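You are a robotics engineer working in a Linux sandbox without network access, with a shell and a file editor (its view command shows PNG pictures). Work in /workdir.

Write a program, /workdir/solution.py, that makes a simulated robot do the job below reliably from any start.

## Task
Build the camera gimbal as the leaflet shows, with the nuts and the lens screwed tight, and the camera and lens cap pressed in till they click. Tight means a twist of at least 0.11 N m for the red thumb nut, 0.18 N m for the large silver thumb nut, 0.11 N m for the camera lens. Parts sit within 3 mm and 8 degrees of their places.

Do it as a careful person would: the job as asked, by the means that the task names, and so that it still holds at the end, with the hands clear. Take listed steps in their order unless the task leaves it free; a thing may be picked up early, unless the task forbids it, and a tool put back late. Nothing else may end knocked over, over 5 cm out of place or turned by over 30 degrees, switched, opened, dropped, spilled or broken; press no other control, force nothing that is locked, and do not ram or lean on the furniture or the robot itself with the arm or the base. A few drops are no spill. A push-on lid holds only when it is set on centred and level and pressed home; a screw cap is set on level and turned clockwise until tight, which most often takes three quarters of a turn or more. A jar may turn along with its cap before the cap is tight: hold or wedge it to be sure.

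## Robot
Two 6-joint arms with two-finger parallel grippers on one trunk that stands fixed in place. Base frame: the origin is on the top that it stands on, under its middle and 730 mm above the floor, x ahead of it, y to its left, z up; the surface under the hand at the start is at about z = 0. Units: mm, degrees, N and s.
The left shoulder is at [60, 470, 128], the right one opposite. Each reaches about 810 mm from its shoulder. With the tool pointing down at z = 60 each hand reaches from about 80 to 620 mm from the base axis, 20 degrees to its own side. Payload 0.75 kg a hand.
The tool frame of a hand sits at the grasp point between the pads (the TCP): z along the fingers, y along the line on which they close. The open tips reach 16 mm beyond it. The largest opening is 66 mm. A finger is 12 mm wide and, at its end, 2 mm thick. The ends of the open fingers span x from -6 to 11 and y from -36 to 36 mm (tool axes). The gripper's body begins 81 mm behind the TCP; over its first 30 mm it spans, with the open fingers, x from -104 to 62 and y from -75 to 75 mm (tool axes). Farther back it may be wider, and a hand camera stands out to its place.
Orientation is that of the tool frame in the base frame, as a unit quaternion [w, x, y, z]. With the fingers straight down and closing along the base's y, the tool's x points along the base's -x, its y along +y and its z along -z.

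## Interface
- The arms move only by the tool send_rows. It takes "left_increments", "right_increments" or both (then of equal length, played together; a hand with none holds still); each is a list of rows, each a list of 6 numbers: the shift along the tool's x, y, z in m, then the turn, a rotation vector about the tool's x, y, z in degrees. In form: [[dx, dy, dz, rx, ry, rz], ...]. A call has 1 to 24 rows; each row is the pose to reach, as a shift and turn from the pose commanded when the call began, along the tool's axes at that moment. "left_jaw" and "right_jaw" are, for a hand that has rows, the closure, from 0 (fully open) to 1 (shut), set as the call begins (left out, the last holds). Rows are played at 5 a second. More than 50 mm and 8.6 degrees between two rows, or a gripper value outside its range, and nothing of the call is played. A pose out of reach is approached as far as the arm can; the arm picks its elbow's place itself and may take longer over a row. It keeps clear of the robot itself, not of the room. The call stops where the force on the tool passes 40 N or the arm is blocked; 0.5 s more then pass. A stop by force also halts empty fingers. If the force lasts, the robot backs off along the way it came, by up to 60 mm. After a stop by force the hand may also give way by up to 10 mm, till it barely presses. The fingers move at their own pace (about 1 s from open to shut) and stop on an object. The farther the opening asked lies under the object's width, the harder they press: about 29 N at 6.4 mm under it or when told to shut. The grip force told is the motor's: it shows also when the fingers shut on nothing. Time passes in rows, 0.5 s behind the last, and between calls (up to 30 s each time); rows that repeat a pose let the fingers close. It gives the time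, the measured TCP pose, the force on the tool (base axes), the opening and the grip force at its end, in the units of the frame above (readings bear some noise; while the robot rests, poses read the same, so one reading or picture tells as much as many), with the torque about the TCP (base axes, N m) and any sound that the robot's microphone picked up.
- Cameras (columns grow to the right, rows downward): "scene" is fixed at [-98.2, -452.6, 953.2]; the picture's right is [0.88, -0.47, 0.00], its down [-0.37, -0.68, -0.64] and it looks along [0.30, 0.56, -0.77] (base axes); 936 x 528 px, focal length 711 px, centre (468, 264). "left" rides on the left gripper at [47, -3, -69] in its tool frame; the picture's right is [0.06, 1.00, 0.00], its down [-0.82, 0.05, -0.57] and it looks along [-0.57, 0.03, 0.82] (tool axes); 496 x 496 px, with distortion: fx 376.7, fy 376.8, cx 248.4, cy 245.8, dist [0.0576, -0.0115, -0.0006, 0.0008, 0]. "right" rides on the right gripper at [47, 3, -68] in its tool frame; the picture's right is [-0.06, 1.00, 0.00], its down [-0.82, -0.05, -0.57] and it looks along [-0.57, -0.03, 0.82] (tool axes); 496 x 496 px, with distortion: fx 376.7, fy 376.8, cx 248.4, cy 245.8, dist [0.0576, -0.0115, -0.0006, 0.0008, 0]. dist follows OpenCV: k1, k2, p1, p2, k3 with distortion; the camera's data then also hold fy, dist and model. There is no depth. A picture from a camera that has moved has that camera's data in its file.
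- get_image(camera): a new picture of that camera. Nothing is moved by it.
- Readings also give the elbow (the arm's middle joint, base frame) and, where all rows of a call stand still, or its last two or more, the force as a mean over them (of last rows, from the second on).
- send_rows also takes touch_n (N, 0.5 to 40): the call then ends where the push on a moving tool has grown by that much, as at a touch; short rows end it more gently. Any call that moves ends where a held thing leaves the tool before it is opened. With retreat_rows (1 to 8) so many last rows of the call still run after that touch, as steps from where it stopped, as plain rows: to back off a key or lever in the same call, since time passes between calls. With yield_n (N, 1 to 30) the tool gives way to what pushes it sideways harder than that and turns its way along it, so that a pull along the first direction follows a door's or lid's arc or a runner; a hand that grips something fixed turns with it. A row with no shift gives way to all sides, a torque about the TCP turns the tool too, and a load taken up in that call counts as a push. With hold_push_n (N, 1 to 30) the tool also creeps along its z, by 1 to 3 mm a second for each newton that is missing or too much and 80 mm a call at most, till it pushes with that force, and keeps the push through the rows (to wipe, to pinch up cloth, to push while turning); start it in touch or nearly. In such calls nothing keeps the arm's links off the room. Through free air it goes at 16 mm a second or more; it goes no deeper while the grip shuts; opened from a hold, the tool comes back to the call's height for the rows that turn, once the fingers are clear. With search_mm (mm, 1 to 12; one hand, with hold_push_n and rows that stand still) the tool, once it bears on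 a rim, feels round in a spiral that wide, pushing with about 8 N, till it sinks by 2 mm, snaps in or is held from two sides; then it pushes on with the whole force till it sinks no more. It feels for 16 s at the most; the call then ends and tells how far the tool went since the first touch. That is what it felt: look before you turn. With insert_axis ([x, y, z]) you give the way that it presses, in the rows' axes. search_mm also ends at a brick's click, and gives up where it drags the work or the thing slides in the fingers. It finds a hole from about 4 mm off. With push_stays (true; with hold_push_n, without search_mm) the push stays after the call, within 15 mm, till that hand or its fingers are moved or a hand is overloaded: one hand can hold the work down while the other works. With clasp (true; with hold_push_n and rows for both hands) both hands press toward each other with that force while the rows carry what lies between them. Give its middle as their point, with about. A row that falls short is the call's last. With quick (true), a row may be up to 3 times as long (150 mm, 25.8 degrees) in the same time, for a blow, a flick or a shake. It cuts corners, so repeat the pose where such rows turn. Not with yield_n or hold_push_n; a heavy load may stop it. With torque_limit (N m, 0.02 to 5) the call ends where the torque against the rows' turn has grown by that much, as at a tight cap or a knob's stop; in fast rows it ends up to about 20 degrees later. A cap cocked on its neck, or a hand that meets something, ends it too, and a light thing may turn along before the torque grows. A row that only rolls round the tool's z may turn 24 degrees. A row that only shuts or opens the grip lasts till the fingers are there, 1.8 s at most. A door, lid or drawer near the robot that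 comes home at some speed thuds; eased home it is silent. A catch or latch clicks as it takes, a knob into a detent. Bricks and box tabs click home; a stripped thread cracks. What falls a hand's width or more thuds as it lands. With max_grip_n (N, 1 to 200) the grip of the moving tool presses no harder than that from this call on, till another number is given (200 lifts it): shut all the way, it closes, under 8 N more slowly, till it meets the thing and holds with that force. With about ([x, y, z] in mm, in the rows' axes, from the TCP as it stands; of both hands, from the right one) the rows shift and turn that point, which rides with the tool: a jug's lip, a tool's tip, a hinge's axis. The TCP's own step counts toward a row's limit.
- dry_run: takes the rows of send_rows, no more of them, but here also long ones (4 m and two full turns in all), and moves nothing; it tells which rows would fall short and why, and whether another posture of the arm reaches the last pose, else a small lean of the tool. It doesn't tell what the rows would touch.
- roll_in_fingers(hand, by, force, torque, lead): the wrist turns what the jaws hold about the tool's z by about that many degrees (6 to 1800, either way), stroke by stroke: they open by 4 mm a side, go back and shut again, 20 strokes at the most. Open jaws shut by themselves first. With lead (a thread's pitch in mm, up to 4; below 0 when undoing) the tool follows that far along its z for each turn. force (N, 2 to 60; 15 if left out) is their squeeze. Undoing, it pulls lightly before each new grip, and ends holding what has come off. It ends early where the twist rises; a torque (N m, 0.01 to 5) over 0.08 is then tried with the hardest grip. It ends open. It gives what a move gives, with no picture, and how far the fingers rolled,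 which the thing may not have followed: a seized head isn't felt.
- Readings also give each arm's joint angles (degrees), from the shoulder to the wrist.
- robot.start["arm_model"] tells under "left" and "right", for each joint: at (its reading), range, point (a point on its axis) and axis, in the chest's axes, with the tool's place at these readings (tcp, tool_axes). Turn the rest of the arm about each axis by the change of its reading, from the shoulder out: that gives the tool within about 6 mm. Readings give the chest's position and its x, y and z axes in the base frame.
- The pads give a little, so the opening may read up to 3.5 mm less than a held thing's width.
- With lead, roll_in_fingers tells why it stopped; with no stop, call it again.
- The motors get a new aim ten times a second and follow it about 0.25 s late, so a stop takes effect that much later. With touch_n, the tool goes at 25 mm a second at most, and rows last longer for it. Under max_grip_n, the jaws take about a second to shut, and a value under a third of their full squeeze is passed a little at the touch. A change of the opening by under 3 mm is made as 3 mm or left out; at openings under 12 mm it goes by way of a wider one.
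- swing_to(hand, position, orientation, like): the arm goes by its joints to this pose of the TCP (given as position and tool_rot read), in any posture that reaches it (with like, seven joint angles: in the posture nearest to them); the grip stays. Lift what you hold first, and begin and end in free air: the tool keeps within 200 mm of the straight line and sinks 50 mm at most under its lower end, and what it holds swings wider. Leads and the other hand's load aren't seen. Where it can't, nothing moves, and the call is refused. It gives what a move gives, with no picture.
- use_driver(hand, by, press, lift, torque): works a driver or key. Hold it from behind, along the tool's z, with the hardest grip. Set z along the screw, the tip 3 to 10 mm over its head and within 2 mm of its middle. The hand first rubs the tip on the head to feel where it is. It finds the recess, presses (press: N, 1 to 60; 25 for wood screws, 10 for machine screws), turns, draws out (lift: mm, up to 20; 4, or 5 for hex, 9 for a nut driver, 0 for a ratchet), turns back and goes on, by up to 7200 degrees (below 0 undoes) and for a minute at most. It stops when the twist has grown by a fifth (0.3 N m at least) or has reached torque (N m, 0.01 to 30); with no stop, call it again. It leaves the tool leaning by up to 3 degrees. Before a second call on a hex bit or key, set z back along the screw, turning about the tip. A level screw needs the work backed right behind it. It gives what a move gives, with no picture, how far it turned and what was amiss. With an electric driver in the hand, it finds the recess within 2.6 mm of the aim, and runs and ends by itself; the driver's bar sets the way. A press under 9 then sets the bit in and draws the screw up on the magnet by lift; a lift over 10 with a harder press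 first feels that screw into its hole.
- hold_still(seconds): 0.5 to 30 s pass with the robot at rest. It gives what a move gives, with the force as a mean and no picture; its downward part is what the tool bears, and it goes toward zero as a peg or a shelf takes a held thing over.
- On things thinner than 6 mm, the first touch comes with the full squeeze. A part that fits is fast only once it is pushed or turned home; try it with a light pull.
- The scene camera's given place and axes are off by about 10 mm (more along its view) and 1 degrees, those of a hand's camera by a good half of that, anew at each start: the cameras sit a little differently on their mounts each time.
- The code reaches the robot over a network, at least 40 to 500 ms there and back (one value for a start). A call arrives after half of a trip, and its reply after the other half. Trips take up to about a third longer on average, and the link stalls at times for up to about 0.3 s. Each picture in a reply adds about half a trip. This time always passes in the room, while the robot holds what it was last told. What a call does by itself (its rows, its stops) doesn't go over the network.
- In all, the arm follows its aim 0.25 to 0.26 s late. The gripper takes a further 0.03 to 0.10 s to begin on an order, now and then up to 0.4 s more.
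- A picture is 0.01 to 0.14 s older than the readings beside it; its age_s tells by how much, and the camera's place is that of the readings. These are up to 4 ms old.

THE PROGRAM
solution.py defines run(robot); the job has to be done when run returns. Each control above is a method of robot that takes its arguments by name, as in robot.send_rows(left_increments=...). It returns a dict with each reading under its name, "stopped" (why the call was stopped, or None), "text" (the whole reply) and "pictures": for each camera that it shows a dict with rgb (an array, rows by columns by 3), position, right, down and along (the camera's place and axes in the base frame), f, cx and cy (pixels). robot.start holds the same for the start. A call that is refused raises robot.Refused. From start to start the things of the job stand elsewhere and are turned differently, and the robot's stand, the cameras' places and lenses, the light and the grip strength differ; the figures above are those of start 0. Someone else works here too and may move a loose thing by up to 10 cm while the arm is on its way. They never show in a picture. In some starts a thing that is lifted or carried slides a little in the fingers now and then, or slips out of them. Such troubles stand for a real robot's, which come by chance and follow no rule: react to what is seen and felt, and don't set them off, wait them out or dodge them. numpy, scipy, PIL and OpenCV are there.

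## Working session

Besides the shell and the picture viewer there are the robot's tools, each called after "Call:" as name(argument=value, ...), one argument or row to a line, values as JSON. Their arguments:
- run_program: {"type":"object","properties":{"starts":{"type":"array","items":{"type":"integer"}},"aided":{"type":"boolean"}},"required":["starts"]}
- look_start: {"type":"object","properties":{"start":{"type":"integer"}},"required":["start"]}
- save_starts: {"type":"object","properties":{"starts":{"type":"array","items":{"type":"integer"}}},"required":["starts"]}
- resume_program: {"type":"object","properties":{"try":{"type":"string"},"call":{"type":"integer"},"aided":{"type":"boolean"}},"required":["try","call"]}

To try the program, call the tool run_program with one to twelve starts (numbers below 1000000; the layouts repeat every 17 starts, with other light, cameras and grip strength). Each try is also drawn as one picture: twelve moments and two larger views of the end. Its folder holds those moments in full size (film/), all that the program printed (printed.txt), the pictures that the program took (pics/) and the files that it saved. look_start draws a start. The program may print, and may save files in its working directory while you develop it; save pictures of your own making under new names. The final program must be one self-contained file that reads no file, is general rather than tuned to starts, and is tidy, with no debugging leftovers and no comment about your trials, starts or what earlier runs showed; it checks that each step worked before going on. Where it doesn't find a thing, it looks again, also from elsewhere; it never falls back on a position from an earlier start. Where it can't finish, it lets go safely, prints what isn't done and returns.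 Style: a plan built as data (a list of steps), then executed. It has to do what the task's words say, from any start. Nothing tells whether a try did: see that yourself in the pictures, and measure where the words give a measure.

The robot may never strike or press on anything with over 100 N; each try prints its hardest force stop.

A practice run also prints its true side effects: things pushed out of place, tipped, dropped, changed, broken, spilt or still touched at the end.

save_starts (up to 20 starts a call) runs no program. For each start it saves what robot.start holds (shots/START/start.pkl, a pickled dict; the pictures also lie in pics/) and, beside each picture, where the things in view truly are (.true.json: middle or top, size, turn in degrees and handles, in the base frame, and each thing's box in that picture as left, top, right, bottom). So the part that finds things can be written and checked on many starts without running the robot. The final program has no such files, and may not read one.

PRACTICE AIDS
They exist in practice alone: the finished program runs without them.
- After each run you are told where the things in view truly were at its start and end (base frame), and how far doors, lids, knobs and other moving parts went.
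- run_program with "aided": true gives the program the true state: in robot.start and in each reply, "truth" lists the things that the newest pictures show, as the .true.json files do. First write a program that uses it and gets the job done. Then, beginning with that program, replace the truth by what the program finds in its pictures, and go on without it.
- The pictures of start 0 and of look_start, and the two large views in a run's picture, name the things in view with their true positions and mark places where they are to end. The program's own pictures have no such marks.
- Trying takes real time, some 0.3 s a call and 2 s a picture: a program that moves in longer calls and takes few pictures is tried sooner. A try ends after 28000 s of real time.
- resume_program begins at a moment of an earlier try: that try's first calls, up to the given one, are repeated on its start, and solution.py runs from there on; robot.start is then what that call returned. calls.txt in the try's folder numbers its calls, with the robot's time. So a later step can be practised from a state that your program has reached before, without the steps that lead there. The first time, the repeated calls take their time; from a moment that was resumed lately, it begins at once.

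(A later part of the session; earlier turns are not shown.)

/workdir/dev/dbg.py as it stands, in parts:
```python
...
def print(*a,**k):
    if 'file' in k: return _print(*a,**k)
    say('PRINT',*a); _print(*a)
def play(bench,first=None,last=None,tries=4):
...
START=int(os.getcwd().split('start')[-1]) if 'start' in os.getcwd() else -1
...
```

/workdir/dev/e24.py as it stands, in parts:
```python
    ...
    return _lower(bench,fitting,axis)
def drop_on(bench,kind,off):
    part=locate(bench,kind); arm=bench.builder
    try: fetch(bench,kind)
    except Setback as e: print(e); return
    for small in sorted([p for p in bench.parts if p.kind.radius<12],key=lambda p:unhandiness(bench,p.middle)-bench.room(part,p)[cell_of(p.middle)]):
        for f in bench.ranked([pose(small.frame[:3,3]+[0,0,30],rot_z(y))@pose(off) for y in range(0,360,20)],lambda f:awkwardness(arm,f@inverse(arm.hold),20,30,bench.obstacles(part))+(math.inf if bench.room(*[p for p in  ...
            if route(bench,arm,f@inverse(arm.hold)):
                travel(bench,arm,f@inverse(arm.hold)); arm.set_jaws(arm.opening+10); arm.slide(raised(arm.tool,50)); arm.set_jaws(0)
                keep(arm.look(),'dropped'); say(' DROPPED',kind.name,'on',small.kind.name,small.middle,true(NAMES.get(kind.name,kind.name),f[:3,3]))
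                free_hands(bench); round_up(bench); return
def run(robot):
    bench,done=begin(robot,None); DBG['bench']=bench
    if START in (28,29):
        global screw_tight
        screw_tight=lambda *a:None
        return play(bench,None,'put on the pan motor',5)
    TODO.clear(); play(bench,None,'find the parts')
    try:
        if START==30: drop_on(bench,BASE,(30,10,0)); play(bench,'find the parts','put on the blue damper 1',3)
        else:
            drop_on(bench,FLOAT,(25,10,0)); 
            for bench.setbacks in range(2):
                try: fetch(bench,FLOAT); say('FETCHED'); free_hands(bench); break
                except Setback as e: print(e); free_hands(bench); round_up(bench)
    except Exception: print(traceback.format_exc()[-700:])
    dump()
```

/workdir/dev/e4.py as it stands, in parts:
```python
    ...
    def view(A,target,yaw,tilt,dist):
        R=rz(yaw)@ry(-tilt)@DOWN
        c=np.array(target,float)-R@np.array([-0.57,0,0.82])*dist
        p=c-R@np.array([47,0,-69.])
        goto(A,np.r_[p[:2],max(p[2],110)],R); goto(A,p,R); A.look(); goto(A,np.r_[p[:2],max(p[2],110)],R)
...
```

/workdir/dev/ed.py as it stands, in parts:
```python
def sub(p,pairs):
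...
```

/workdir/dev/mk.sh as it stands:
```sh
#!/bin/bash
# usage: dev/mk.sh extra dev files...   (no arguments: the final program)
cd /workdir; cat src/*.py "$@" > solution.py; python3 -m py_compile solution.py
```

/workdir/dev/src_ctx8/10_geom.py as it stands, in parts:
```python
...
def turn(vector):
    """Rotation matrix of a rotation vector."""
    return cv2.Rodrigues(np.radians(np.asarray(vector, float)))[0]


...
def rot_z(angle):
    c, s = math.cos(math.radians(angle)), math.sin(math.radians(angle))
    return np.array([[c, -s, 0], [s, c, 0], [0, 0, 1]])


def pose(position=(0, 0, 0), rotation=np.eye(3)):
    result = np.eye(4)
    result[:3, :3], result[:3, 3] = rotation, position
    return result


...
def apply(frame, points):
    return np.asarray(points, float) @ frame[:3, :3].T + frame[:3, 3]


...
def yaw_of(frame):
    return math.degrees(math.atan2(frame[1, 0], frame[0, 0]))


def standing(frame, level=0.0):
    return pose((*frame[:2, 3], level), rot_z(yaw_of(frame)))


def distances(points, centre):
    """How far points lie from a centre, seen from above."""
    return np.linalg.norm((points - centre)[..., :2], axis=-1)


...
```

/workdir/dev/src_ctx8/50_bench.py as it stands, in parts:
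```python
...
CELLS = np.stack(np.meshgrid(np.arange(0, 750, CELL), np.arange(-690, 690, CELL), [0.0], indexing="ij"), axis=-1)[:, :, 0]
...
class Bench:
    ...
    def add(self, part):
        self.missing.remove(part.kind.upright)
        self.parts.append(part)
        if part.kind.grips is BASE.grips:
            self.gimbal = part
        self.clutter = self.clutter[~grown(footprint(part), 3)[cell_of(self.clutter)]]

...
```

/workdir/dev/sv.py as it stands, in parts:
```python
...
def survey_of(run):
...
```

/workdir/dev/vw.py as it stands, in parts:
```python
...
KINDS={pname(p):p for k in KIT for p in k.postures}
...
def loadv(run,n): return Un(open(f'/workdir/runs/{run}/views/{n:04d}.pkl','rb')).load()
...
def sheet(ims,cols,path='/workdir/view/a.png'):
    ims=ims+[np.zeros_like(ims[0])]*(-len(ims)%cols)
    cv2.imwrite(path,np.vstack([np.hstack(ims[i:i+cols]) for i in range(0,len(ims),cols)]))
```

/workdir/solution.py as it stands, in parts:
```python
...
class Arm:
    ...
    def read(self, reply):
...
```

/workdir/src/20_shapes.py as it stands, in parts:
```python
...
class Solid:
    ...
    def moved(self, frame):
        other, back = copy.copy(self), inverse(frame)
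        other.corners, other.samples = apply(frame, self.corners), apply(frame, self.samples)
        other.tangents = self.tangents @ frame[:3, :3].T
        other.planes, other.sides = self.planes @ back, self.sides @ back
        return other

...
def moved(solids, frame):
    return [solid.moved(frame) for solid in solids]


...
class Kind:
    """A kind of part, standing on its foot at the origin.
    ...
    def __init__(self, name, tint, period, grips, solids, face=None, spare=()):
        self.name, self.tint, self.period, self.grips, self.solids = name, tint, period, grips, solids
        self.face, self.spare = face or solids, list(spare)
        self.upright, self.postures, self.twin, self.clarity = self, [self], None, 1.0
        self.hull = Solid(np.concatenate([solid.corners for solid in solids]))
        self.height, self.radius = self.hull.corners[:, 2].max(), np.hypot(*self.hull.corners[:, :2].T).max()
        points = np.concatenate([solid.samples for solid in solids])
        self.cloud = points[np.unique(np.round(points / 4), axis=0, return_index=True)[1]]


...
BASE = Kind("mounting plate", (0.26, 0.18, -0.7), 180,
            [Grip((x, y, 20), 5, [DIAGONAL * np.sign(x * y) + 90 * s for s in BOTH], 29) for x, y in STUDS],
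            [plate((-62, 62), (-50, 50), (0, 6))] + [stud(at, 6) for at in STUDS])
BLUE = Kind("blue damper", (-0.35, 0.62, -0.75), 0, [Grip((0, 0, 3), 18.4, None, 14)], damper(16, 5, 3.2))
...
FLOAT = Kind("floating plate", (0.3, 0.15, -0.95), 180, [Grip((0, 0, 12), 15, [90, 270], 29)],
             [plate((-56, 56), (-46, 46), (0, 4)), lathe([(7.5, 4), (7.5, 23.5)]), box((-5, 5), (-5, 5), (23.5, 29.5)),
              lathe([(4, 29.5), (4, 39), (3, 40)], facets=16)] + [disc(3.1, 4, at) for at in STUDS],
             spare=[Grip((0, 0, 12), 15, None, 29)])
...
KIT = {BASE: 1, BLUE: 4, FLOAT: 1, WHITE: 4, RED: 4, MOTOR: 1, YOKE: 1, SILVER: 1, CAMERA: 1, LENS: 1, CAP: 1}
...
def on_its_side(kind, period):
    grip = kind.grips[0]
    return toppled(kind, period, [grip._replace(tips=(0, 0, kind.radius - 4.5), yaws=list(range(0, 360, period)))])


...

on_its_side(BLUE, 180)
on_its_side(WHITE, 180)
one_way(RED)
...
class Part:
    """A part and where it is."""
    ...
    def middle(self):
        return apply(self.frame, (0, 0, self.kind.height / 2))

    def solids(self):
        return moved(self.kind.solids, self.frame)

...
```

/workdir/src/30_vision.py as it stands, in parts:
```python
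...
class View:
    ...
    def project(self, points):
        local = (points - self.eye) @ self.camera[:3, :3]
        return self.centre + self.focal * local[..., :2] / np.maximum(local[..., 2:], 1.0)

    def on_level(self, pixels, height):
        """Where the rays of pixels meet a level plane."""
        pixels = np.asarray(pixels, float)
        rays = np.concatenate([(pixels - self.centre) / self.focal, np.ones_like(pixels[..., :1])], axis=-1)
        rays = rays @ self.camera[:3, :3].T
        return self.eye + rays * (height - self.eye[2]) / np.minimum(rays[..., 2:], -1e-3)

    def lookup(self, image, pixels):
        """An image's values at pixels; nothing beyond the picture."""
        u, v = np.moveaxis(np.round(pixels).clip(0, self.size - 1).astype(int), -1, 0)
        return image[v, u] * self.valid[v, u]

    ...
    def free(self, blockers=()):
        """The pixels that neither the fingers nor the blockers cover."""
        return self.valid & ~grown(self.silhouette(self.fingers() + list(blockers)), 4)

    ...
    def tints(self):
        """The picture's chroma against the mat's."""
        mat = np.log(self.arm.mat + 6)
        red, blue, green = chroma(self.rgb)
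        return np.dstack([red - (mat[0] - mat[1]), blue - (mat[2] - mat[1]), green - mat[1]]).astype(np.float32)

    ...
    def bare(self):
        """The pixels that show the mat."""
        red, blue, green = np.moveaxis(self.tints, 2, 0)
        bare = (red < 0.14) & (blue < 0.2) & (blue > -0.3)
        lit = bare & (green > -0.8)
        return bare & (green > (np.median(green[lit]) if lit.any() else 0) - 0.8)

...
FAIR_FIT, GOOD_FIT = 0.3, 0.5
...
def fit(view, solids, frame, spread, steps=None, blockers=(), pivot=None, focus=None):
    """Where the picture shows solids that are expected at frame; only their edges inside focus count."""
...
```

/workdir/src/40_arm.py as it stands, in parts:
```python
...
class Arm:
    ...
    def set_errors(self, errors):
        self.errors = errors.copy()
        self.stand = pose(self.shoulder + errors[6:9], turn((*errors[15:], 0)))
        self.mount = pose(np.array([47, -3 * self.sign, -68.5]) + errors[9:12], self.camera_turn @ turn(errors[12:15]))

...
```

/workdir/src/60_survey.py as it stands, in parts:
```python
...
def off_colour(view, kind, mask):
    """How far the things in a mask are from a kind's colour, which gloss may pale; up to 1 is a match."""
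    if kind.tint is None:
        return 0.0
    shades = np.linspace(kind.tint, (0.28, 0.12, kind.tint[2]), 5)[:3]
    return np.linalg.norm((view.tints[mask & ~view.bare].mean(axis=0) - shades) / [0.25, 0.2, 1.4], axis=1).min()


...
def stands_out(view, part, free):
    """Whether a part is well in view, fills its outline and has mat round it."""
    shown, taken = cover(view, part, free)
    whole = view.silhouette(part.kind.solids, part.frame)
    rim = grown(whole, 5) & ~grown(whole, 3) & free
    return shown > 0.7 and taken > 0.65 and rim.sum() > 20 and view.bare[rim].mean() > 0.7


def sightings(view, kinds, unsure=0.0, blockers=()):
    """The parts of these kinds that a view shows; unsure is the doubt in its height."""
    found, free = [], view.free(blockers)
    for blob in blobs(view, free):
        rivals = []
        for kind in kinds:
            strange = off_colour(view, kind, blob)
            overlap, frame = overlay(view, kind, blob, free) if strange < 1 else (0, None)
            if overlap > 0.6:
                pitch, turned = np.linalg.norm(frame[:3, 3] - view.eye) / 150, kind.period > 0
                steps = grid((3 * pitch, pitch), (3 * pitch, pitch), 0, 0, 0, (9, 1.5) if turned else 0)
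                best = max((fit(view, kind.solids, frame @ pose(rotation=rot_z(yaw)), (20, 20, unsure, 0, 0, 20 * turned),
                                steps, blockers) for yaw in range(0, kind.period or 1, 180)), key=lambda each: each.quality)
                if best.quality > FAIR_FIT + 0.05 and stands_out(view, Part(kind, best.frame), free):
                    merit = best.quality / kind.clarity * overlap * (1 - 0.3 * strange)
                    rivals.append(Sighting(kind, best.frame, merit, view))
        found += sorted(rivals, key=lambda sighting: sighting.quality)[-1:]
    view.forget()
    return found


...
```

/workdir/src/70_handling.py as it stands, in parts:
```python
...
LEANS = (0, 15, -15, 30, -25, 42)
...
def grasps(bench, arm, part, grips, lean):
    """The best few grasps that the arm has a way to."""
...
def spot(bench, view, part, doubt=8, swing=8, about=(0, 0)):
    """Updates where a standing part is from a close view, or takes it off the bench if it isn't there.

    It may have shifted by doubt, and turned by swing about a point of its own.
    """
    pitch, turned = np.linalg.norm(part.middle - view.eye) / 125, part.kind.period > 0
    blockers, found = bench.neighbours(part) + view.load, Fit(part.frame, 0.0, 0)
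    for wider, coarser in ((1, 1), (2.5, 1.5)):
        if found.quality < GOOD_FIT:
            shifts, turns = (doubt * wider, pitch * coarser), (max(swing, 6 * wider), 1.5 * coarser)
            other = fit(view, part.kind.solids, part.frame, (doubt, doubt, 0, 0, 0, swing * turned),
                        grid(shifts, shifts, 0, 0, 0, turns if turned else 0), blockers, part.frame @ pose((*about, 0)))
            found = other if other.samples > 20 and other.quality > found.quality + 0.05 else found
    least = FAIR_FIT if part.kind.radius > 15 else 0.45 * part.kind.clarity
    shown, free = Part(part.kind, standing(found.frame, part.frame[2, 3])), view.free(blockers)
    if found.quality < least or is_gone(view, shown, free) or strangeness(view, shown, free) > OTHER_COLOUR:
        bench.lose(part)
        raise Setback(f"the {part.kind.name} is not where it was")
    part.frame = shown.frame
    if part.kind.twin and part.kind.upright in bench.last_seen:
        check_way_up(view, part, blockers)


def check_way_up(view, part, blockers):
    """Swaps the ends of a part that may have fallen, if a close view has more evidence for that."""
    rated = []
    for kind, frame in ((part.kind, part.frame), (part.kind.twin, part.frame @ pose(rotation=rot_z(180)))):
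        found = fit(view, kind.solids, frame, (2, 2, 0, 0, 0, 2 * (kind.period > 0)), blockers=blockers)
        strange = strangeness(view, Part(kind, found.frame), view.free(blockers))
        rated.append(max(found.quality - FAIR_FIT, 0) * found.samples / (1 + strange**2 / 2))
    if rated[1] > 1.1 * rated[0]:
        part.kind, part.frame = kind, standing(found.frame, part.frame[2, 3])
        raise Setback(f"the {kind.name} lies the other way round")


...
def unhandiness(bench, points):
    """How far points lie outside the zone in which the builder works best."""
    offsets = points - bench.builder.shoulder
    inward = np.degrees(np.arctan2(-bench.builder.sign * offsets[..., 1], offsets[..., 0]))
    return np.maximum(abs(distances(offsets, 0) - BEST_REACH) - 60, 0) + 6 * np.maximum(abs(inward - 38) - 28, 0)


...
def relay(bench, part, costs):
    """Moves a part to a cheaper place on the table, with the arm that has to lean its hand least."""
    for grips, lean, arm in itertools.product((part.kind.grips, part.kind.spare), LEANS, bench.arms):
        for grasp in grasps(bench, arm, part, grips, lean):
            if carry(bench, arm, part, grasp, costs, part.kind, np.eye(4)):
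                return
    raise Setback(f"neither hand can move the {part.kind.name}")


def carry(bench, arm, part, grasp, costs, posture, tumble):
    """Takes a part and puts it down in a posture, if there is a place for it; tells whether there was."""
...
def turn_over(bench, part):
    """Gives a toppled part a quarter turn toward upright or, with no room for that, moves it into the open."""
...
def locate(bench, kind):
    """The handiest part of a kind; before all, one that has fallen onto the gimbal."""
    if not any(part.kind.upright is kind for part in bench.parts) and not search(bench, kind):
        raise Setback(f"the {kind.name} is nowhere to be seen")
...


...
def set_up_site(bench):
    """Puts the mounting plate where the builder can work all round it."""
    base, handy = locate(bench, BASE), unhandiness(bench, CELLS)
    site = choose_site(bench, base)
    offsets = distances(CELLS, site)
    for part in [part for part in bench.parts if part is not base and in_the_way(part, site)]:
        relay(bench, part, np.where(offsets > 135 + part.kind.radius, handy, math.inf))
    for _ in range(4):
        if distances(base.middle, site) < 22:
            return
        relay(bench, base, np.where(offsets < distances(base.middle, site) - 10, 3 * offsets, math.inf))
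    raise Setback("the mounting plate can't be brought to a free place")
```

```bash
cd /workdir && for s in 30 31; do echo == $s; grep -n "DROPPED" runs/047_start$s/log.txt | cut -c1-250; awk '/DROPPED/{f=1} f' runs/047_start$s/log.txt | grep -v "  dry \|settle [1-5] \|CHECKPOINT" | cut -c1-190 | sed 's/  */ /g' | head -32; ls runs/047_start$s/views | tr '\n' ' '; done; cat dev/vw.py
```

```text
== 30
13:[162 264s]  DROPPED mounting plate on blue damper [320.96 338.75   8.01] [([302.0, 372.0, 33.0], -81.0, 11, [-1.0, 68.0])]
[162 264s] DROPPED mounting plate on blue damper [320.96 338.75 8.01] [([302.0, 372.0, 33.0], -81.0, 11, [-1.0, 68.0])]
[232 350s] search done mounting plate False 65
[232 350s] STEP set out the mounting plate
[345 517s] found mounting plate [599. 243. 24.] yaw 88 true [([302.0, 372.0, 33.0], -81.0, 11, [-1.0, 68.0])]
[345 517s] search done mounting plate True 113
[345 517s] site [288. 216. 0.] base [599.37 243.32 23.5 ]
[354 530s] fit spot q 0.83 n 98 at [378.29 239.01 0. ] moved [0.05 0.2 0. ] [-0. -0. -0.]
[361 543s] picked white damper by left lean 0 at [378. 239.] tcp [378. 239.47 48.15] tilt 0.4 q6 3 w 16.2 Fz -3.1 Mz 0.02 part [377.38 239.8 28.78]
[366 549s] feel_down True 1 tcp [338.22 402.51 23.46] tilt 0.4 q6 5 w 16.2 Fz 8.0 Mz -0.03 part [337.73 402.64 4.08]
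[369 552s] fit spot q 0.65 n 99 at [339.88 401.91 -0. ] moved [ 2.14 -0.73 -0. ] [-0. 0. -0.]
[369 552s] put down
[378 565s] fit spot q 0.93 n 100 at [107.31 239.81 0. ] moved [-0.34 0.19 0. ] [0. 0. 0.]
[382 573s] picked blue damper by left lean 15 at [107. 240.] tcp [110.54 241.51 49.47] tilt 14.9 q6 116 w 16.5 Fz -4.3 Mz 0.0 part [107.28 240.85 29.35]
[391 590s] feel_down True 4 tcp [403.07 402.91 19.76] tilt 14.2 q6 -3 w 16.5 Fz 5.88 Mz -0.02 part [406.15 402.56 -0.4 ]
[394 594s] fit spot q 0.82 n 100 at [406.1 402.71 0. ] moved [-0.05 0.15 0. ] [ 0. 0. -0.]
[394 594s] put down
[402 603s] fit spot q 0.14 n 120 at [597.15 249.36 0. ] moved [-2.22 6.04 -0. ] [ 0. 0. -3.7]
[402 603s] fit spot q 0.31 n 106 at [597.16 227.67 0. ] moved [ -2.21 -15.66 -0. ] [-0. -0. -0.]
[402 603s] PRINT set out the mounting plate: the mounting plate has been moved
[407 610s] site [288. 216. 0.] base [597.16 227.67 23.5 ]
[415 620s] fit spot q 0.24 n 115 at [597.16 227.12 0. ] moved [-0. -0.55 0. ] [-0. -0. 0.]
[415 620s] fit spot q 0.24 n 115 at [597.16 227.12 0. ] moved [-0. -0.55 0. ] [ 0. -0. 0.]
[415 620s] PRINT set out the mounting plate: the mounting plate is not where it was
[432 639s] found mounting plate [599. 242. 24.] yaw 88 true [([273.0, 410.0, 28.0], -73.0, 7, [-1.0, 58.0])]
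[432 639s] search done mounting plate True 12
[432 639s] site [288. 216. 0.] base [599.36 242.2 23.5 ]
[441 652s] fit spot q 0.15 n 119 at [596.9 248.22 0. ] moved [-2.46 6.02 -0. ] [ 0. 0. -4.3]
[441 652s] fit spot q 0.31 n 107 at [596.93 227.11 0. ] moved [ -2.43 -15.09 0. ] [ 0. 0. -0.1]
[441 652s] PRINT set out the mounting plate: the mounting plate has been moved
[441 652s] PRINT GAVE UP set out the mounting plate
0162.pkl 0171.pkl 0176.pkl 0180.pkl 0184.pkl 0189.pkl 0193.pkl 0197.pkl 0201.pkl 0205.pkl 0210.pkl 0214.pkl 0219.pkl 0223.pkl 0228.pkl 0232.pkl 0237.pkl 0242.pkl 0246.pkl 0250.pkl 0255.pkl 0259.pkl 0263.pkl 0267.pkl 0271.pkl 0276.pkl 0280.pkl 0285.pkl 0289.pkl 0294.pkl 0298.pkl 0304.pkl 0309.pkl 0313.pkl 0318.pkl 0324.pkl 0329.pkl 0335.pkl 0341.pkl 0345.pkl 0351.pkl 0374.pkl 0399.pkl 0412.pkl 0424.pkl 0428.pkl 0432.pkl 0438.pkl == 31
12:[156 259s]  DROPPED floating plate on red thumb nut [349.21 240.96   6.01] [([358.0, 269.0, 28.0], 59.0, 9, [0.0, 57.0])]
[156 259s] DROPPED floating plate on red thumb nut [349.21 240.96 6.01] [([358.0, 269.0, 28.0], 59.0, 9, [0.0, 57.0])]
[228 354s] search done floating plate False 67
[503 720s] found floating plate [ 341. -573. 20.] yaw 90 true [([358.0, 269.0, 28.0], 59.0, 9, [0.0, 57.0])]
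[503 720s] search done floating plate True 275
[512 736s] fit spot q 0.05 n 234 at [ 335.78 -580.86 0. ] moved [-5.65 -7.97 0. ] [ 0. -0. 9.]
[512 736s] fit spot q 0.07 n 249 at [ 335.97 -581.36 -0. ] moved [-5.46 -8.48 -0. ] [ 0. -0. 16.2]
[512 736s] PRINT the floating plate is not where it was
[582 824s] search done floating plate False 65
[594 836s] found floating plate [ 342. -573. 20.] yaw 90 true [([358.0, 269.0, 28.0], 59.0, 9, [0.0, 57.0])]
[594 836s] search done floating plate True 12
[603 852s] fit spot q 0.04 n 233 at [ 334.78 -580.92 0. ] moved [-7.2 -8.23 0. ] [ 0. -0. 4.]
[603 852s] fit spot q 0.07 n 233 at [ 336.15 -581.13 -0. ] moved [-5.83 -8.44 -0. ] [0. 0. 9.7]
[603 852s] PRINT the floating plate is not where it was
[616 869s] found floating plate [ 342. -573. 20.] yaw 90 true [([358.0, 269.0, 28.0], 59.0, 9, [0.0, 57.0])]
[616 869s] search done floating plate True 8
0156.pkl 0165.pkl 0169.pkl 0174.pkl 0178.pkl 0182.pkl 0187.pkl 0191.pkl 0196.pkl 0200.pkl 0205.pkl 0209.pkl 0215.pkl 0220.pkl 0224.pkl 0228.pkl 0232.pkl 0236.pkl 0241.pkl 0245.pkl 0249.pkl 0254.pkl 0258.pkl 0263.pkl 0267.pkl 0272.pkl 0276.pkl 0282.pkl 0287.pkl 0291.pkl 0295.pkl 0299.pkl 0303.pkl 0307.pkl 0311.pkl 0316.pkl 0321.pkl 0325.pkl 0330.pkl 0335.pkl 0339.pkl 0343.pkl 0349.pkl 0353.pkl 0360.pkl 0366.pkl 0370.pkl 0374.pkl 0379.pkl 0383.pkl 0391.pkl 0396.pkl 0401.pkl 0405.pkl 0409.pkl 0414.pkl 0418.pkl 0422.pkl 0426.pkl 0431.pkl 0436.pkl 0441.pkl 0445.pkl 0450.pkl 0454.pkl 0458.pkl 0463.pkl 0468.pkl 0474.pkl 0478.pkl 0482.pkl 0486.pkl 0490.pkl 0494.pkl 0499.pkl 0503.pkl 0509.pkl 0521.pkl 0525.pkl 0529.pkl 0533.pkl 0538.pkl 0543.pkl 0547.pkl 0551.pkl 0556.pkl 0560.pkl 0565.pkl 0569.pkl 0573.pkl 0577.pkl 0582.pkl 0586.pkl 0590.pkl 0594.pkl 0600.pkl 0612.pkl 0616.pkl # loads kept views: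 from vw import *; v,truth,tag,parts=loadv('043_start13',463)
import glob,os,sys,pickle
exec(''.join(open(f).read() for f in sorted(glob.glob('/workdir/src/*.py'))))
np.set_printoptions(suppress=True,precision=2,linewidth=220); cv2.setNumThreads(1)
def pname(k): return k.name+('/%d'%k.upright.postures.index(k) if k is not k.upright and k in k.upright.postures else '')
KINDS={pname(p):p for k in KIT for p in k.postures}
class R: Refused=ZeroDivisionError
class Un(pickle.Unpickler):
    def persistent_load(s,k): return R if k=='robot' else BASE.grips if k=='grips' else globals()[k[6:]] if k.startswith('class ') else KINDS[k]
    def find_class(s,m,n): return globals()[n] if n in('Bench','Arm','Part','Kind','Solid','Grip','View') else super().find_class(m,n)
def loadv(run,n): return Un(open(f'/workdir/runs/{run}/views/{n:04d}.pkl','rb')).load()
def crop(v,p,r=40,size=240,label=''):
    u=v.project(np.array(p,float)); s=r*v.focal[0]/np.linalg.norm(np.array(p)-v.eye)
    M=np.array([[size/2/s,0,size/2-u[0]*size/2/s],[0,size/2/s,size/2-u[1]*size/2/s]])
    im=cv2.warpAffine((255*(v.rgb[:,:,::-1]/255.)**.7).astype(np.uint8),M,(size,size),flags=cv2.INTER_CUBIC)
    cv2.putText(im,label,(3,14),0,.45,(255,255,255),1); return im
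def sheet(ims,cols,path='/workdir/view/a.png'):
    ims=ims+[np.zeros_like(ims[0])]*(-len(ims)%cols)
    cv2.imwrite(path,np.vstack([np.hstack(ims[i:i+cols]) for i in range(0,len(ims),cols)]))
```

```bash
cd /workdir && cat > dev/t40.py <<'E'
import sys; sys.path.insert(0,'dev')
from vw import *
ims=[]
for run,ns in (('047_start30',(162,171,176,180,345,399)),('047_start31',(156,165,169,174,503,509))):
    for n in ns:
        v,t,tag,parts=loadv(run,n)
        im=(255*(v.rgb[:,:,::-1]/255.)**.7).astype(np.uint8); im=cv2.resize(im,(330,330),interpolation=cv2.INTER_AREA); cv2.putText(im,str(n),(3,14),0,.5,(255,255,255),1); ims.append(im)
sheet(ims,6)
E
python3 dev/t40.py
```

```text
(no output)
```

View /workdir/view/a.png

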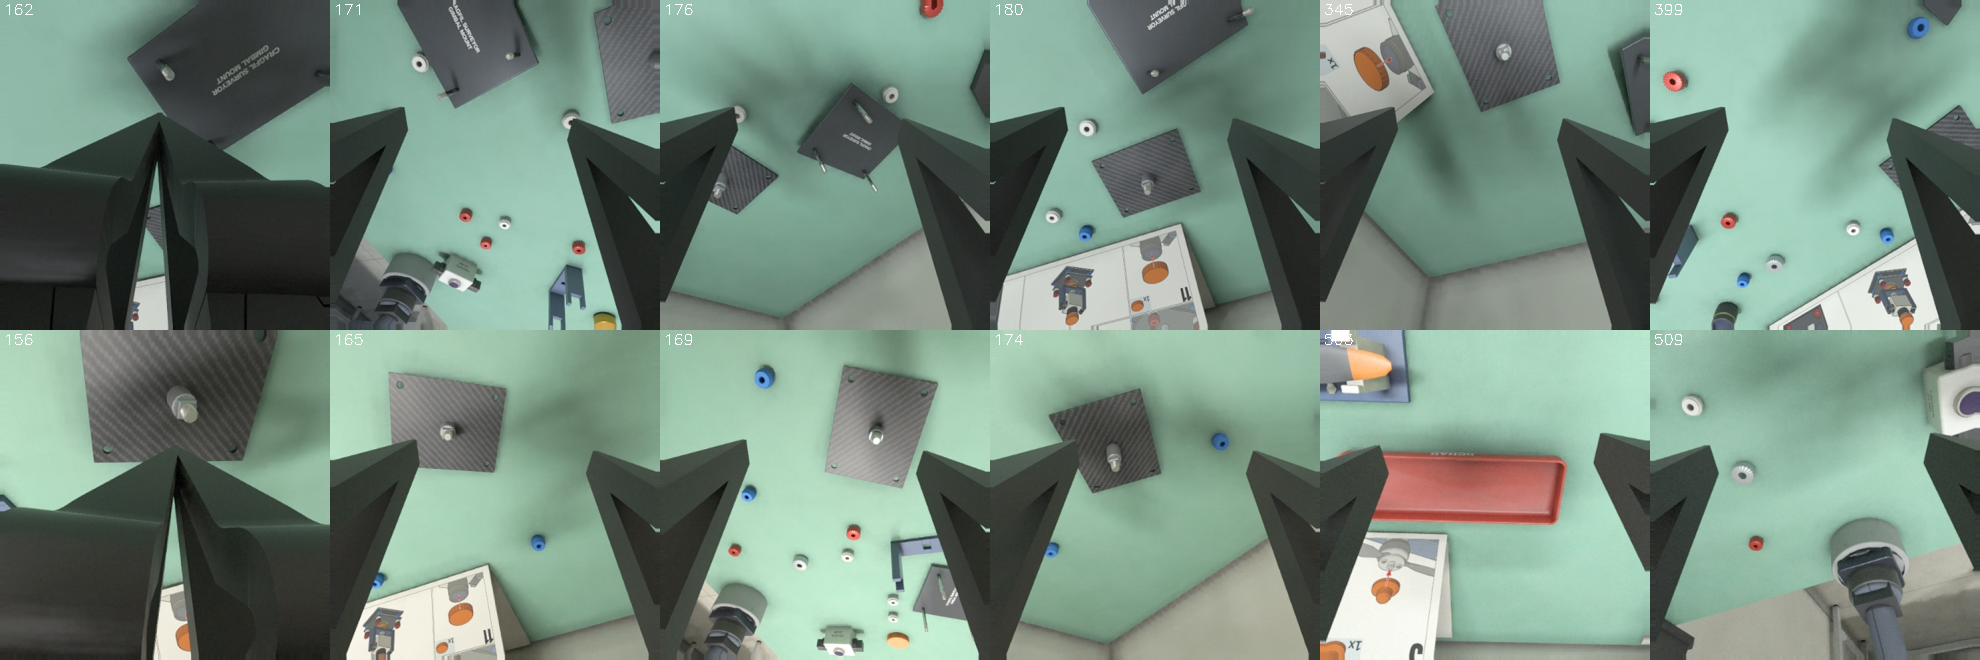

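```bash
cd /workdir && grep -H "PRINT" runs/0[34]*/log.txt | grep -v "test drop\|DONE" | grep -i "shifted\|lifted\|stopped\|slip\|left the" | sed 's/runs.//; s/log.txt//' | cut -c1-200 | head -50
```

```text
042_start10/:[334 591s] PRINT put on the floating plate: the floating plate has shifted in the fingers
042_start10/:[1012 1869s] PRINT put on the pan motor: the pan motor could not be lifted
042_start11/:[316 578s] PRINT put on the blue damper 4: the left hand was stopped on its way: stopped in row 6 (left hand): the held thing left the tool; the commanded pose is now the measured one
042_start11/:[355 637s] PRINT put on the blue damper 4: the blue damper has shifted in the fingers
042_start11/:[382 677s] PRINT put on the blue damper 4: the blue damper has shifted in the fingers
042_start11/:[407 714s] PRINT put on the blue damper 4: the blue damper has shifted in the fingers
042_start12/:[602 970s] PRINT put on the red thumb nut 2: the left hand was stopped on its way: stopped in row 5 (left hand): the held thing left the tool; the commanded pose is now the measured one
042_start2/:[448 705s] PRINT put on the floating plate: the floating plate has shifted in the fingers
042_start2/:[477 751s] PRINT put on the floating plate: the floating plate has shifted in the fingers
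042_start2/:[875 1432s] PRINT put on the white damper 4: the white damper has shifted in the fingers
042_start2/:[906 1476s] PRINT put on the white damper 4: the white damper has shifted in the fingers
042_start2/:[935 1514s] PRINT put on the white damper 4: the white damper has shifted in the fingers
042_start2/:[964 1554s] PRINT put on the white damper 4: the white damper has shifted in the fingers
042_start4/:[207 342s] PRINT put on the blue damper 1: the blue damper has shifted in the fingers
042_start4/:[240 388s] PRINT put on the blue damper 1: the blue damper has shifted in the fingers
042_start4/:[273 432s] PRINT put on the blue damper 1: the blue damper has shifted in the fingers
042_start6/:[389 578s] PRINT put on the blue damper 4: the left hand was stopped on its way: stopped in row 12 (left hand): the held thing left the tool; the commanded pose is now the measured one
042_start7/:[247 374s] PRINT put on the blue damper 3: the left hand was stopped on its way: stopped in row 18 (left hand): the arm was blocked (upper arm on something outside); the commanded pose is 
042_start7/:[257 384s] PRINT put on the blue damper 3: the left hand was stopped on its way: stopped in row 7 (left hand): the arm was blocked (upper arm on something outside); the commanded pose is n
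042_start7/:[267 393s] PRINT put on the blue damper 3: the left hand was stopped on its way: stopped in row 7 (left hand): the arm was blocked (upper arm on something outside); the commanded pose is n
042_start7/:[277 403s] PRINT put on the blue damper 3: the left hand was stopped on its way: stopped in row 7 (left hand): the arm was blocked (upper arm on something outside); the commanded pose is n
042_start9/:[349 534s] PRINT put on the floating plate: the floating plate could not be lifted
042_start9/:[635 974s] PRINT put on the red thumb nut 2: the red thumb nut has shifted in the fingers
042_start9/:[1038 1671s] PRINT put on the pan motor: the pan motor could not be lifted
043_start13/:[383 591s] PRINT drop the pan motor could not be lifted
046_start24/:[215 386s] PRINT put on the blue damper 1: the blue damper has shifted in the fingers
046_start26/:[863 1323s] PRINT put on the blue damper 1: the blue damper has shifted in the fingers
046_start26/:[944 1453s] PRINT put on the blue damper 1: the blue damper has shifted in the fingers
047_start28/:[544 870s] PRINT put on the white damper 4: the white damper has shifted in the fingers
```

```bash
cd /workdir && cat > dev/t41.py <<'E'
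import sys; sys.path.insert(0,'dev')
from vw import *
for n in (162,171,180,232,341,345,351,424,432):
    v,t,tag,parts=loadv('047_start30',n)
    print(n,len(parts),[(p[0][:5],p[2][:2,3].round()) for p in parts if 'plate' in p[0]],[(x['name'][:8],x['centre']) for x in t or [] if 'plate' in x['name']])
E
python3 dev/t41.py; grep -n "parts" runs/047_start30/log.txt | cut -c1-700
```

```text
162 20 [('mount', array([378., 133.])), ('float', array([465., 276.]))] [('gimbal m', [302.0, 372.0, 33.0]), ('floating', [462.0, 280.0, 20.0])]
171 19 [('float', array([465., 276.]))] [('gimbal m', [302.0, 372.0, 33.0]), ('floating', [462.0, 280.0, 20.0])]
180 19 [('float', array([465., 276.]))] [('gimbal m', [302.0, 372.0, 33.0]), ('floating', [462.0, 280.0, 20.0])]
232 19 [('float', array([465., 276.]))] [('gimbal m', [302.0, 372.0, 33.0]), ('floating', [462.0, 280.0, 20.0])]
341 19 [('float', array([465., 276.]))] [('gimbal m', [302.0, 372.0, 33.0]), ('floating', [462.0, 280.0, 20.0])]
345 20 [('float', array([465., 276.])), ('mount', array([599., 243.]))] [('gimbal m', [302.0, 372.0, 33.0]), ('floating', [462.0, 280.0, 20.0])]
351 20 [('float', array([465., 276.])), ('mount', array([599., 243.]))] [('gimbal m', [302.0, 372.0, 33.0]), ('floating', [462.0, 280.0, 20.0])]
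424 19 [('float', array([465., 276.]))] [('gimbal m', [273.0, 410.0, 28.0]), ('floating', [462.0, 280.0, 20.0])]
432 20 [('float', array([465., 276.])), ('mount', array([599., 242.]))] [('gimbal m', [273.0, 410.0, 28.0]), ('floating', [462.0, 280.0, 20.0])]
1:[0 0s] STEP find the parts
8:[147 245s]  parts [('red thumb nut', 342, 21), ('red thumb nut', 194, 55), ('white damper', 245, 97), ('pan motor', 346, -207), ('blue damper', 429, -52), ('white damper', 378, 239), ('red thumb nut', 188, 125), ('mounting plate', 378, 133), ('yoke', 298, -75), ('white damper', 469, 136), ('lens', 460, -134), ('blue damper', 321, 339), ('lens cap', 490, -237), ('red thumb nut', 162, 307), ('silver thumb nut', 440, 8), ('blue damper', 512, 163), ('floating plate', 465, 276), ('white damper', 244, 352), ('blue damper', 108, 240), ('camera', 113, -2)] missing []
9:[147 245s] CHECKPOINT find the parts cpu 44
```

```bash
cd /workdir && cp -r src dev/src_ctx9 && cat > /tmp/p1.py <<'E'
import sys; sys.path.insert(0,'dev')
from ed import sub
sub('src/20_shapes.py',[
("        self.upright, self.postures, self.twin, self.clarity = self, [self], None, 1.0\n",
 "        self.upright, self.postures, self.twin, self.clarity, self.askew = self, [self], None, 1.0, False\n"),
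('''on_its_side(BLUE, 180)
''','''def propped(kind):
    """Adds the posture of a plate that has fallen onto some small thing, and that lies flat again once it is moved."""
    other = Kind(kind.name, kind.tint, kind.period, [], kind.solids, spare=kind.spare or kind.grips)
    other.upright, other.askew, other.clarity = kind, True, 1.25
    kind.postures.append(other)


propped(BASE)
propped(FLOAT)
on_its_side(BLUE, 180)
''')])
sub('src/50_bench.py',[("if part.kind.grips is BASE.grips:","if part.kind.upright.grips is BASE.grips:")])
sub('src/60_survey.py',[
('''    if kind.tint is None:
        return 0.0
    shades = np.linspace(kind.tint, (0.28, 0.12, kind.tint[2]), 5)[:3]
    return np.linalg.norm((view.tints[mask & ~view.bare].mean(axis=0) - shades) / [0.25, 0.2, 1.4], axis=1).min()
''','''    tints = view.tints[mask & ~view.bare]
    if kind.tint is None or not len(tints):
        return 0.0
    shades = np.linspace(kind.tint, (0.28, 0.12, kind.tint[2]), 5)[:3]
    return np.linalg.norm((tints.mean(axis=0) - shades) / [0.25, 0.2, 1.4], axis=1).min()
'''),
('''    return shown > 0.7 and taken > 0.65 and rim.sum() > 20 and view.bare[rim].mean() > 0.7
''','''    inside = view.lookup(view.valid, view.project(apply(part.frame, part.kind.cloud))).mean()
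    return min(shown, inside) > 0.7 and taken > 0.65 and rim.sum() > 20 and view.bare[rim].mean() > 0.7


def guesses(view, kind, frame):
    """The poses that a part may have if it seems to stand at frame."""
    if not kind.askew:
        return [frame @ pose(rotation=rot_z(yaw)) for yaw in range(0, kind.period or 1, 180)]
    rotations = [turn(tilt * rot_z(side)[0]) @ frame[:3, :3] for tilt in (7, 14, 21) for side in range(0, 360, 30)]
    pixel = view.project(frame[:3, 3])
    return [pose(view.on_level(pixel, -(kind.hull.corners @ rotation[2]).min()), rotation) for rotation in rotations]


def freedom(kind, shift, swing, rise=0.0):
    """How far a part may be off its supposed pose, along and about its axes."""
    loose = 4 * kind.askew
    return shift, shift, max(rise, loose), loose, loose, swing * (kind.period > 0)
'''),
('''                best = max((fit(view, kind.solids, frame @ pose(rotation=rot_z(yaw)), (20, 20, unsure, 0, 0, 20 * turned),
                                steps, blockers) for yaw in range(0, kind.period or 1, 180)), key=lambda each: each.quality)
                if best.quality > FAIR_FIT + 0.05 and stands_out(view, Part(kind, best.frame), free):
''','''                best = max((fit(view, kind.solids, guess, freedom(kind, 20, 20, unsure), steps, blockers)
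                            for guess in guesses(view, kind, frame)), key=lambda each: each.quality)
                if best.quality > FAIR_FIT + 0.05 + 0.1 * kind.askew and stands_out(view, Part(kind, best.frame), free):
''')])
sub('src/70_handling.py',[
("part.frame, (doubt, doubt, 0, 0, 0, swing * turned),","part.frame, freedom(part.kind, doubt, swing),"),
("    shown, free = Part(part.kind, standing(found.frame, part.frame[2, 3])), view.free(blockers)\n",
 "    shown, free = Part(part.kind, found.frame), view.free(blockers)\n"),
("    part.frame = shown.frame\n","    part.frame = found.frame if part.kind.askew else standing(found.frame, part.frame[2, 3])\n"),
("frame, (2, 2, 0, 0, 0, 2 * (kind.period > 0)), blockers","frame, freedom(kind, 2, 2), blockers"),
('''    for grips, lean, arm in itertools.product((part.kind.grips, part.kind.spare), LEANS, bench.arms):
        for grasp in grasps(bench, arm, part, grips, lean):
            if carry(bench, arm, part, grasp, costs, part.kind, np.eye(4)):
''','''    posture = part.kind.upright if part.kind.askew else part.kind
    for grips, lean, arm in itertools.product((part.kind.grips, part.kind.spare), LEANS, bench.arms):
        for grasp in grasps(bench, arm, part, grips, lean):
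            if carry(bench, arm, part, grasp, costs, posture, np.eye(4)):
'''),
('''    base, handy = locate(bench, BASE), unhandiness(bench, CELLS)
''','''    base, handy = locate(bench, BASE), unhandiness(bench, CELLS)
    if base.kind is not BASE:
        turn_over(bench, base)
''')])
E
python3 /tmp/p1.py && cat > dev/t42.py <<'E'
import sys,time; sys.path.insert(0,'dev')
from vw import *
for run,kind,nm in (('047_start30',BASE,'gimbal m'),('047_start31',FLOAT,'floating')):
    ns=sorted(int(os.path.basename(f)[:4]) for f in glob.glob(f'runs/{run}/views/*.pkl'))
    for n in ns[:22]+[k for k in ns if k in (345,432,503,594,616)]:
        v,t,tag,parts=loadv(run,n)
        P=[Part(KINDS[p[1]],p[2]) for p in parts if p[0]!=kind.name]
        t0=time.time(); S=sightings(v,kind.postures,blockers=[s for p in P for s in p.solids()])
        T=[(x['centre'],x['yaw'],x['tilt']) for x in t or [] if nm in x['name']]
        print(n,'%.1fs'%(time.time()-t0),[(s.kind.askew,'%.2f'%s.quality,Part(s.kind,s.frame).middle.round(),round(yaw_of(s.frame)),round(math.degrees(math.acos(min(1,s.frame[2,2]))),1)) for s in S],T if S else '')
E
python3 dev/t42.py
```

```text
162 6.9s [] 
171 4.8s [] 
176 5.2s [(True, '0.33', array([306., 373.,  30.]), 98, 12.3)] [([302.0, 372.0, 33.0], -81.0, 11)]
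180 4.7s [] 
184 5.6s [(True, '0.40', array([305., 369.,  32.]), 99, 11.0)] [([302.0, 372.0, 33.0], -81.0, 11)]
189 3.9s [] 
193 6.1s [(True, '0.37', array([306., 368.,  32.]), 99, 10.9)] [([302.0, 372.0, 33.0], -81.0, 11)]
197 6.1s [(True, '0.45', array([305., 369.,  33.]), 99, 10.4)] [([302.0, 372.0, 33.0], -81.0, 11)]
201 4.9s [] 
205 0.0s [] 
210 4.4s [] 
214 4.3s [] 
219 4.8s [] 
223 3.5s [] 
228 4.4s [] 
232 3.2s [] 
237 4.3s [] 
242 5.1s [(True, '0.33', array([306., 373.,  30.]), 98, 12.4)] [([302.0, 372.0, 33.0], -81.0, 11)]
246 4.2s [] 
250 5.1s [(True, '0.38', array([305., 370.,  32.]), 99, 11.9)] [([302.0, 372.0, 33.0], -81.0, 11)]
255 3.6s [] 
259 6.0s [(True, '0.37', array([306., 368.,  32.]), 99, 10.8)] [([302.0, 372.0, 33.0], -81.0, 11)]
345 3.5s [] 
432 3.6s [] 
156 8.5s [(True, '0.47', array([354., 273.,  28.]), 60, 9.0)] [([358.0, 269.0, 28.0], 59.0, 9)]
165 5.7s [(True, '0.52', array([354., 273.,  27.]), 60, 9.1)] [([358.0, 269.0, 28.0], 59.0, 9)]
169 6.3s [(True, '0.42', array([354., 272.,  27.]), 60, 9.2)] [([358.0, 269.0, 28.0], 59.0, 9)]
174 6.0s [(True, '0.39', array([354., 274.,  27.]), 60, 9.1)] [([358.0, 269.0, 28.0], 59.0, 9)]
178 5.9s [(True, '0.43', array([355., 274.,  27.]), 60, 8.7)] [([358.0, 269.0, 28.0], 59.0, 9)]
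182 9.1s [(True, '0.46', array([353., 273.,  27.]), 60, 9.3)] [([358.0, 269.0, 28.0], 59.0, 9)]
187 3.5s [] 
191 4.3s [] 
196 6.2s [(True, '0.38', array([354., 271.,  26.]), 60, 9.5)] [([358.0, 269.0, 28.0], 59.0, 9)]
200 0.0s [] 
205 6.2s [(True, '0.34', array([356., 274.,  27.]), 60, 8.9)] [([358.0, 269.0, 28.0], 59.0, 9)]
209 7.2s [] 
215 0.0s [] 
220 0.0s [] 
224 6.3s [] 
228 6.1s [(True, '0.41', array([355., 273.,  28.]), 60, 8.9)] [([358.0, 269.0, 28.0], 59.0, 9)]
232 5.7s [(True, '0.53', array([355., 273.,  28.]), 60, 8.8)] [([358.0, 269.0, 28.0], 59.0, 9)]
236 6.1s [(True, '0.42', array([354., 273.,  28.]), 60, 9.3)] [([358.0, 269.0, 28.0], 59.0, 9)]
241 6.0s [(True, '0.40', array([354., 274.,  28.]), 60, 9.1)] [([358.0, 269.0, 28.0], 59.0, 9)]
245 6.1s [(True, '0.42', array([355., 273.,  27.]), 60, 8.7)] [([358.0, 269.0, 28.0], 59.0, 9)]
249 9.4s [(True, '0.46', array([353., 273.,  26.]), 60, 9.2)] [([358.0, 269.0, 28.0], 59.0, 9)]
254 3.5s [] 
503 3.6s [] 
594 3.6s [] 
616 3.6s [] 
```

```bash
cd /workdir && cat dev/sv.py dev/t34.py; ls runs | tail -32 | tr '\n' ' '
```

```text
# survey views of a run: from sv import *; bench,tours=survey_of('046_start24')
from vw import *
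import json,re
def survey_of(run):
    d=f'/workdir/runs/{run}'
    ck=min(int(os.path.basename(f)[:-4]) for f in glob.glob(d+'/ck/*.pkl'))
    n,bench,_=Un(open(f'{d}/ck/{ck}.pkl','rb')).load()
    L=pickle.load(open(d+'/sends.pkl','rb'))
    calls=[int(l.split()[0]) for l in open(d+'/calls.txt') if 'get_image' in l]
    pics=sorted([p for p in glob.glob(d+'/pics/*.png') if int(os.path.basename(p).split('_')[0])>0],key=lambda p:int(os.path.basename(p).split('_')[0]))
    tours={a.side:[] for a in bench.arms}; bench.old=[a.errors.copy() for a in bench.arms]
    for a in bench.arms: a.set_errors(np.zeros(17)); a.held=None
    for c,p in list(zip(calls,pics))[:36]:
        side=p.split('_')[-1][:-4]; a=[x for x in bench.arms if x.side==side][0]
        s=[r for r in L if r[0]<c and r[1]==side][-1]; a.joints,a.opening=s[3],s[7]
        j=json.load(open(p[:-3]+'json')); j['rgb']=cv2.imread(p)[:,:,::-1].copy(); tours[side].append(View(a,j))
    return bench,[tours['left'],tours['right']]
def truth_of(start):
    T={}
    for f in glob.glob(f'/workdir/shots/{start%17}/pics/*.true.json')+glob.glob(f'/workdir/shots/{start%17}/*.true.json'):
        j=json.load(open(f)); 
        for t in (j if isinstance(j,list) else j.get('things',[])): T[(t['name'],*t['centre'])]=t
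    return list(T.values())
from sv import *
for run in sys.argv[1:]:
    bench,tours=survey_of(run); views=sum(tours,[]); tips=[find_fingers(o) for o in tours]
    for v in views: v.locate()
    seen=[s for v in views for s in sightings(v,(BLUE,WHITE,RED,MOTOR,CAP),unsure=10)]
    px=[s.view.project(Part(s.kind,s.frame).middle) for s in seen]
    calibrate(bench.arms,views,seen,tips,np.geomspace(30,1,14))
    P=np.array([s.view.on_level(p,s.kind.height/2) for s,p in zip(seen,px)])
    for a,old,(L,U),own in zip(bench.arms,bench.old,tips,tours):
        r=[]
        for i,s in enumerate(seen):
            m=[j for j,o in enumerate(seen) if o.kind is s.kind and distances(P[i],P[j])<15]
            if s.view.arm is a and len(m)>1: r.append(distances(P[i],np.median(P[m],axis=0)))
        v=own[0]; tip=TIPS+[0,0,-5]; new=v.project(apply(v.tool,tip)); e=a.errors.copy(); f=abs(v.project(apply(v.tool,L))-U).max(); a.set_errors(old); v.locate(); was=v.project(apply(v.tool,tip))
        print(run[4:],a.side[0],len(r),'res %.2f max %.1f'%(np.mean(r),max(r)),'fing %.1f'%f,'dtip px',(new-was).round(1),'dcam',(e-old)[9:15],'dj',(e-old)[:6].round(1),flush=True)
042_start10 042_start11 042_start12 042_start2 042_start3 042_start4 042_start5 042_start6 042_start7 042_start8 042_start9 043_start13 043_start14 043_start15 043_start16 044_start18 044_start19 044_start20 044_start21 044_start32 044_start33 045_start18 046_start22 046_start23 046_start24 046_start25 046_start26 046_start27 047_start28 047_start29 047_start30 047_start31 
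```

```bash
cd /workdir && cat > dev/t43.py <<'E'
from sv import *
# how many sightings of each big part remain with the test for lying inside the picture
for run in sys.argv[1:]:
    bench,tours=survey_of(run); views=sum(tours,[])
    for a,e in zip(bench.arms,bench.old): a.set_errors(e)
    for v in views: v.locate()
    seen=[s for v in views for s in sightings(v,KIT)]
    cnt=[]
    for p in bench.parts:
        cnt.append((sum(s.kind is p.kind and distances(s.frame[:3,3],p.frame[:3,3])<10 for s in seen),p.kind.name))
    print(run,len(bench.parts),sorted(cnt)[:4],flush=True)
E
(python3 dev/t43.py 044_start18 044_start19 044_start20 044_start21 046_start22 046_start23 046_start25 046_start26 > /tmp/a1.txt 2>&1 &) ; timeout 560 python3 dev/t43.py 046_start27 047_start28 047_start29 047_start30 047_start31 044_start32 044_start33 046_start24; sleep 15; cat /tmp/a1.txt
```

```text
046_start27 20 [(np.int64(3), 'blue damper'), (np.int64(3), 'red thumb nut'), (np.int64(3), 'white damper'), (np.int64(3), 'yoke')]
047_start28 20 [(np.int64(1), 'yoke'), (np.int64(3), 'lens'), (np.int64(3), 'red thumb nut'), (np.int64(3), 'silver thumb nut')]
047_start29 20 [(np.int64(1), 'white damper'), (np.int64(2), 'silver thumb nut'), (np.int64(3), 'mounting plate'), (np.int64(3), 'red thumb nut')]
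047_start30 20 [(np.int64(1), 'camera'), (np.int64(3), 'blue damper'), (np.int64(3), 'white damper'), (np.int64(4), 'blue damper')]
047_start31 20 [(np.int64(3), 'blue damper'), (np.int64(3), 'red thumb nut'), (np.int64(4), 'camera'), (np.int64(4), 'red thumb nut')]
044_start32 20 [(np.int64(1), 'yoke'), (np.int64(3), 'blue damper'), (np.int64(3), 'blue damper'), (np.int64(3), 'mounting plate')]
044_start33 20 [(np.int64(2), 'camera'), (np.int64(4), 'blue damper'), (np.int64(4), 'red thumb nut'), (np.int64(4), 'white damper')]
046_start24 20 [(np.int64(2), 'yoke'), (np.int64(3), 'lens cap'), (np.int64(3), 'pan motor'), (np.int64(3), 'red thumb nut')]
044_start18 20 [(np.int64(3), 'white damper'), (np.int64(4), 'pan motor'), (np.int64(4), 'white damper'), (np.int64(4), 'white damper')]
044_start19 20 [(np.int64(2), 'lens cap'), (np.int64(2), 'yoke'), (np.int64(3), 'red thumb nut'), (np.int64(4), 'blue damper')]
044_start20 20 [(np.int64(2), 'blue damper'), (np.int64(3), 'white damper'), (np.int64(4), 'white damper'), (np.int64(4), 'white damper')]
044_start21 20 [(np.int64(2), 'pan motor'), (np.int64(4), 'blue damper'), (np.int64(4), 'camera'), (np.int64(4), 'lens')]
046_start22 20 [(np.int64(2), 'lens'), (np.int64(3), 'red thumb nut'), (np.int64(3), 'yoke'), (np.int64(4), 'blue damper')]
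046_start23 20 [(np.int64(1), 'yoke'), (np.int64(2), 'white damper'), (np.int64(4), 'lens'), (np.int64(5), 'blue damper')]
046_start25 20 [(np.int64(3), 'red thumb nut'), (np.int64(3), 'silver thumb nut'), (np.int64(4), 'blue damper'), (np.int64(5), 'floating plate')]
```

```bash
cd /workdir && python3 - <<'E'
s=open('dev/e24.py').read()
s=s[s.index('def drop_on'):]
s=s.replace("""    if START in (28,29):
        global screw_tight
        screw_tight=lambda *a:None
        return play(bench,None,'put on the pan motor',5)
    TODO.clear(); play""","""    if START not in (30,31): return play(bench,None,None,8)
    play""")
open('dev/e25.py','w').write(s)
E
dev/mk.sh dev/dbg.py dev/e25.py && tail -16 solution.py
```

```text
                travel(bench,arm,f@inverse(arm.hold)); arm.set_jaws(arm.opening+10); arm.slide(raised(arm.tool,50)); arm.set_jaws(0)
                keep(arm.look(),'dropped'); say(' DROPPED',kind.name,'on',small.kind.name,small.middle,true(NAMES.get(kind.name,kind.name),f[:3,3]))
                free_hands(bench); round_up(bench); return
def run(robot):
    bench,done=begin(robot,None); DBG['bench']=bench
    if START not in (30,31): return play(bench,None,None,8)
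    play(bench,None,'find the parts')
    try:
        if START==30: drop_on(bench,BASE,(30,10,0)); play(bench,'find the parts','put on the blue damper 1',3)
        else:
            drop_on(bench,FLOAT,(25,10,0)); 
            for bench.setbacks in range(2):
                try: fetch(bench,FLOAT); say('FETCHED'); free_hands(bench); break
                except Setback as e: print(e); free_hands(bench); round_up(bench)
    except Exception: print(traceback.format_exc()[-700:])
    dump()
```

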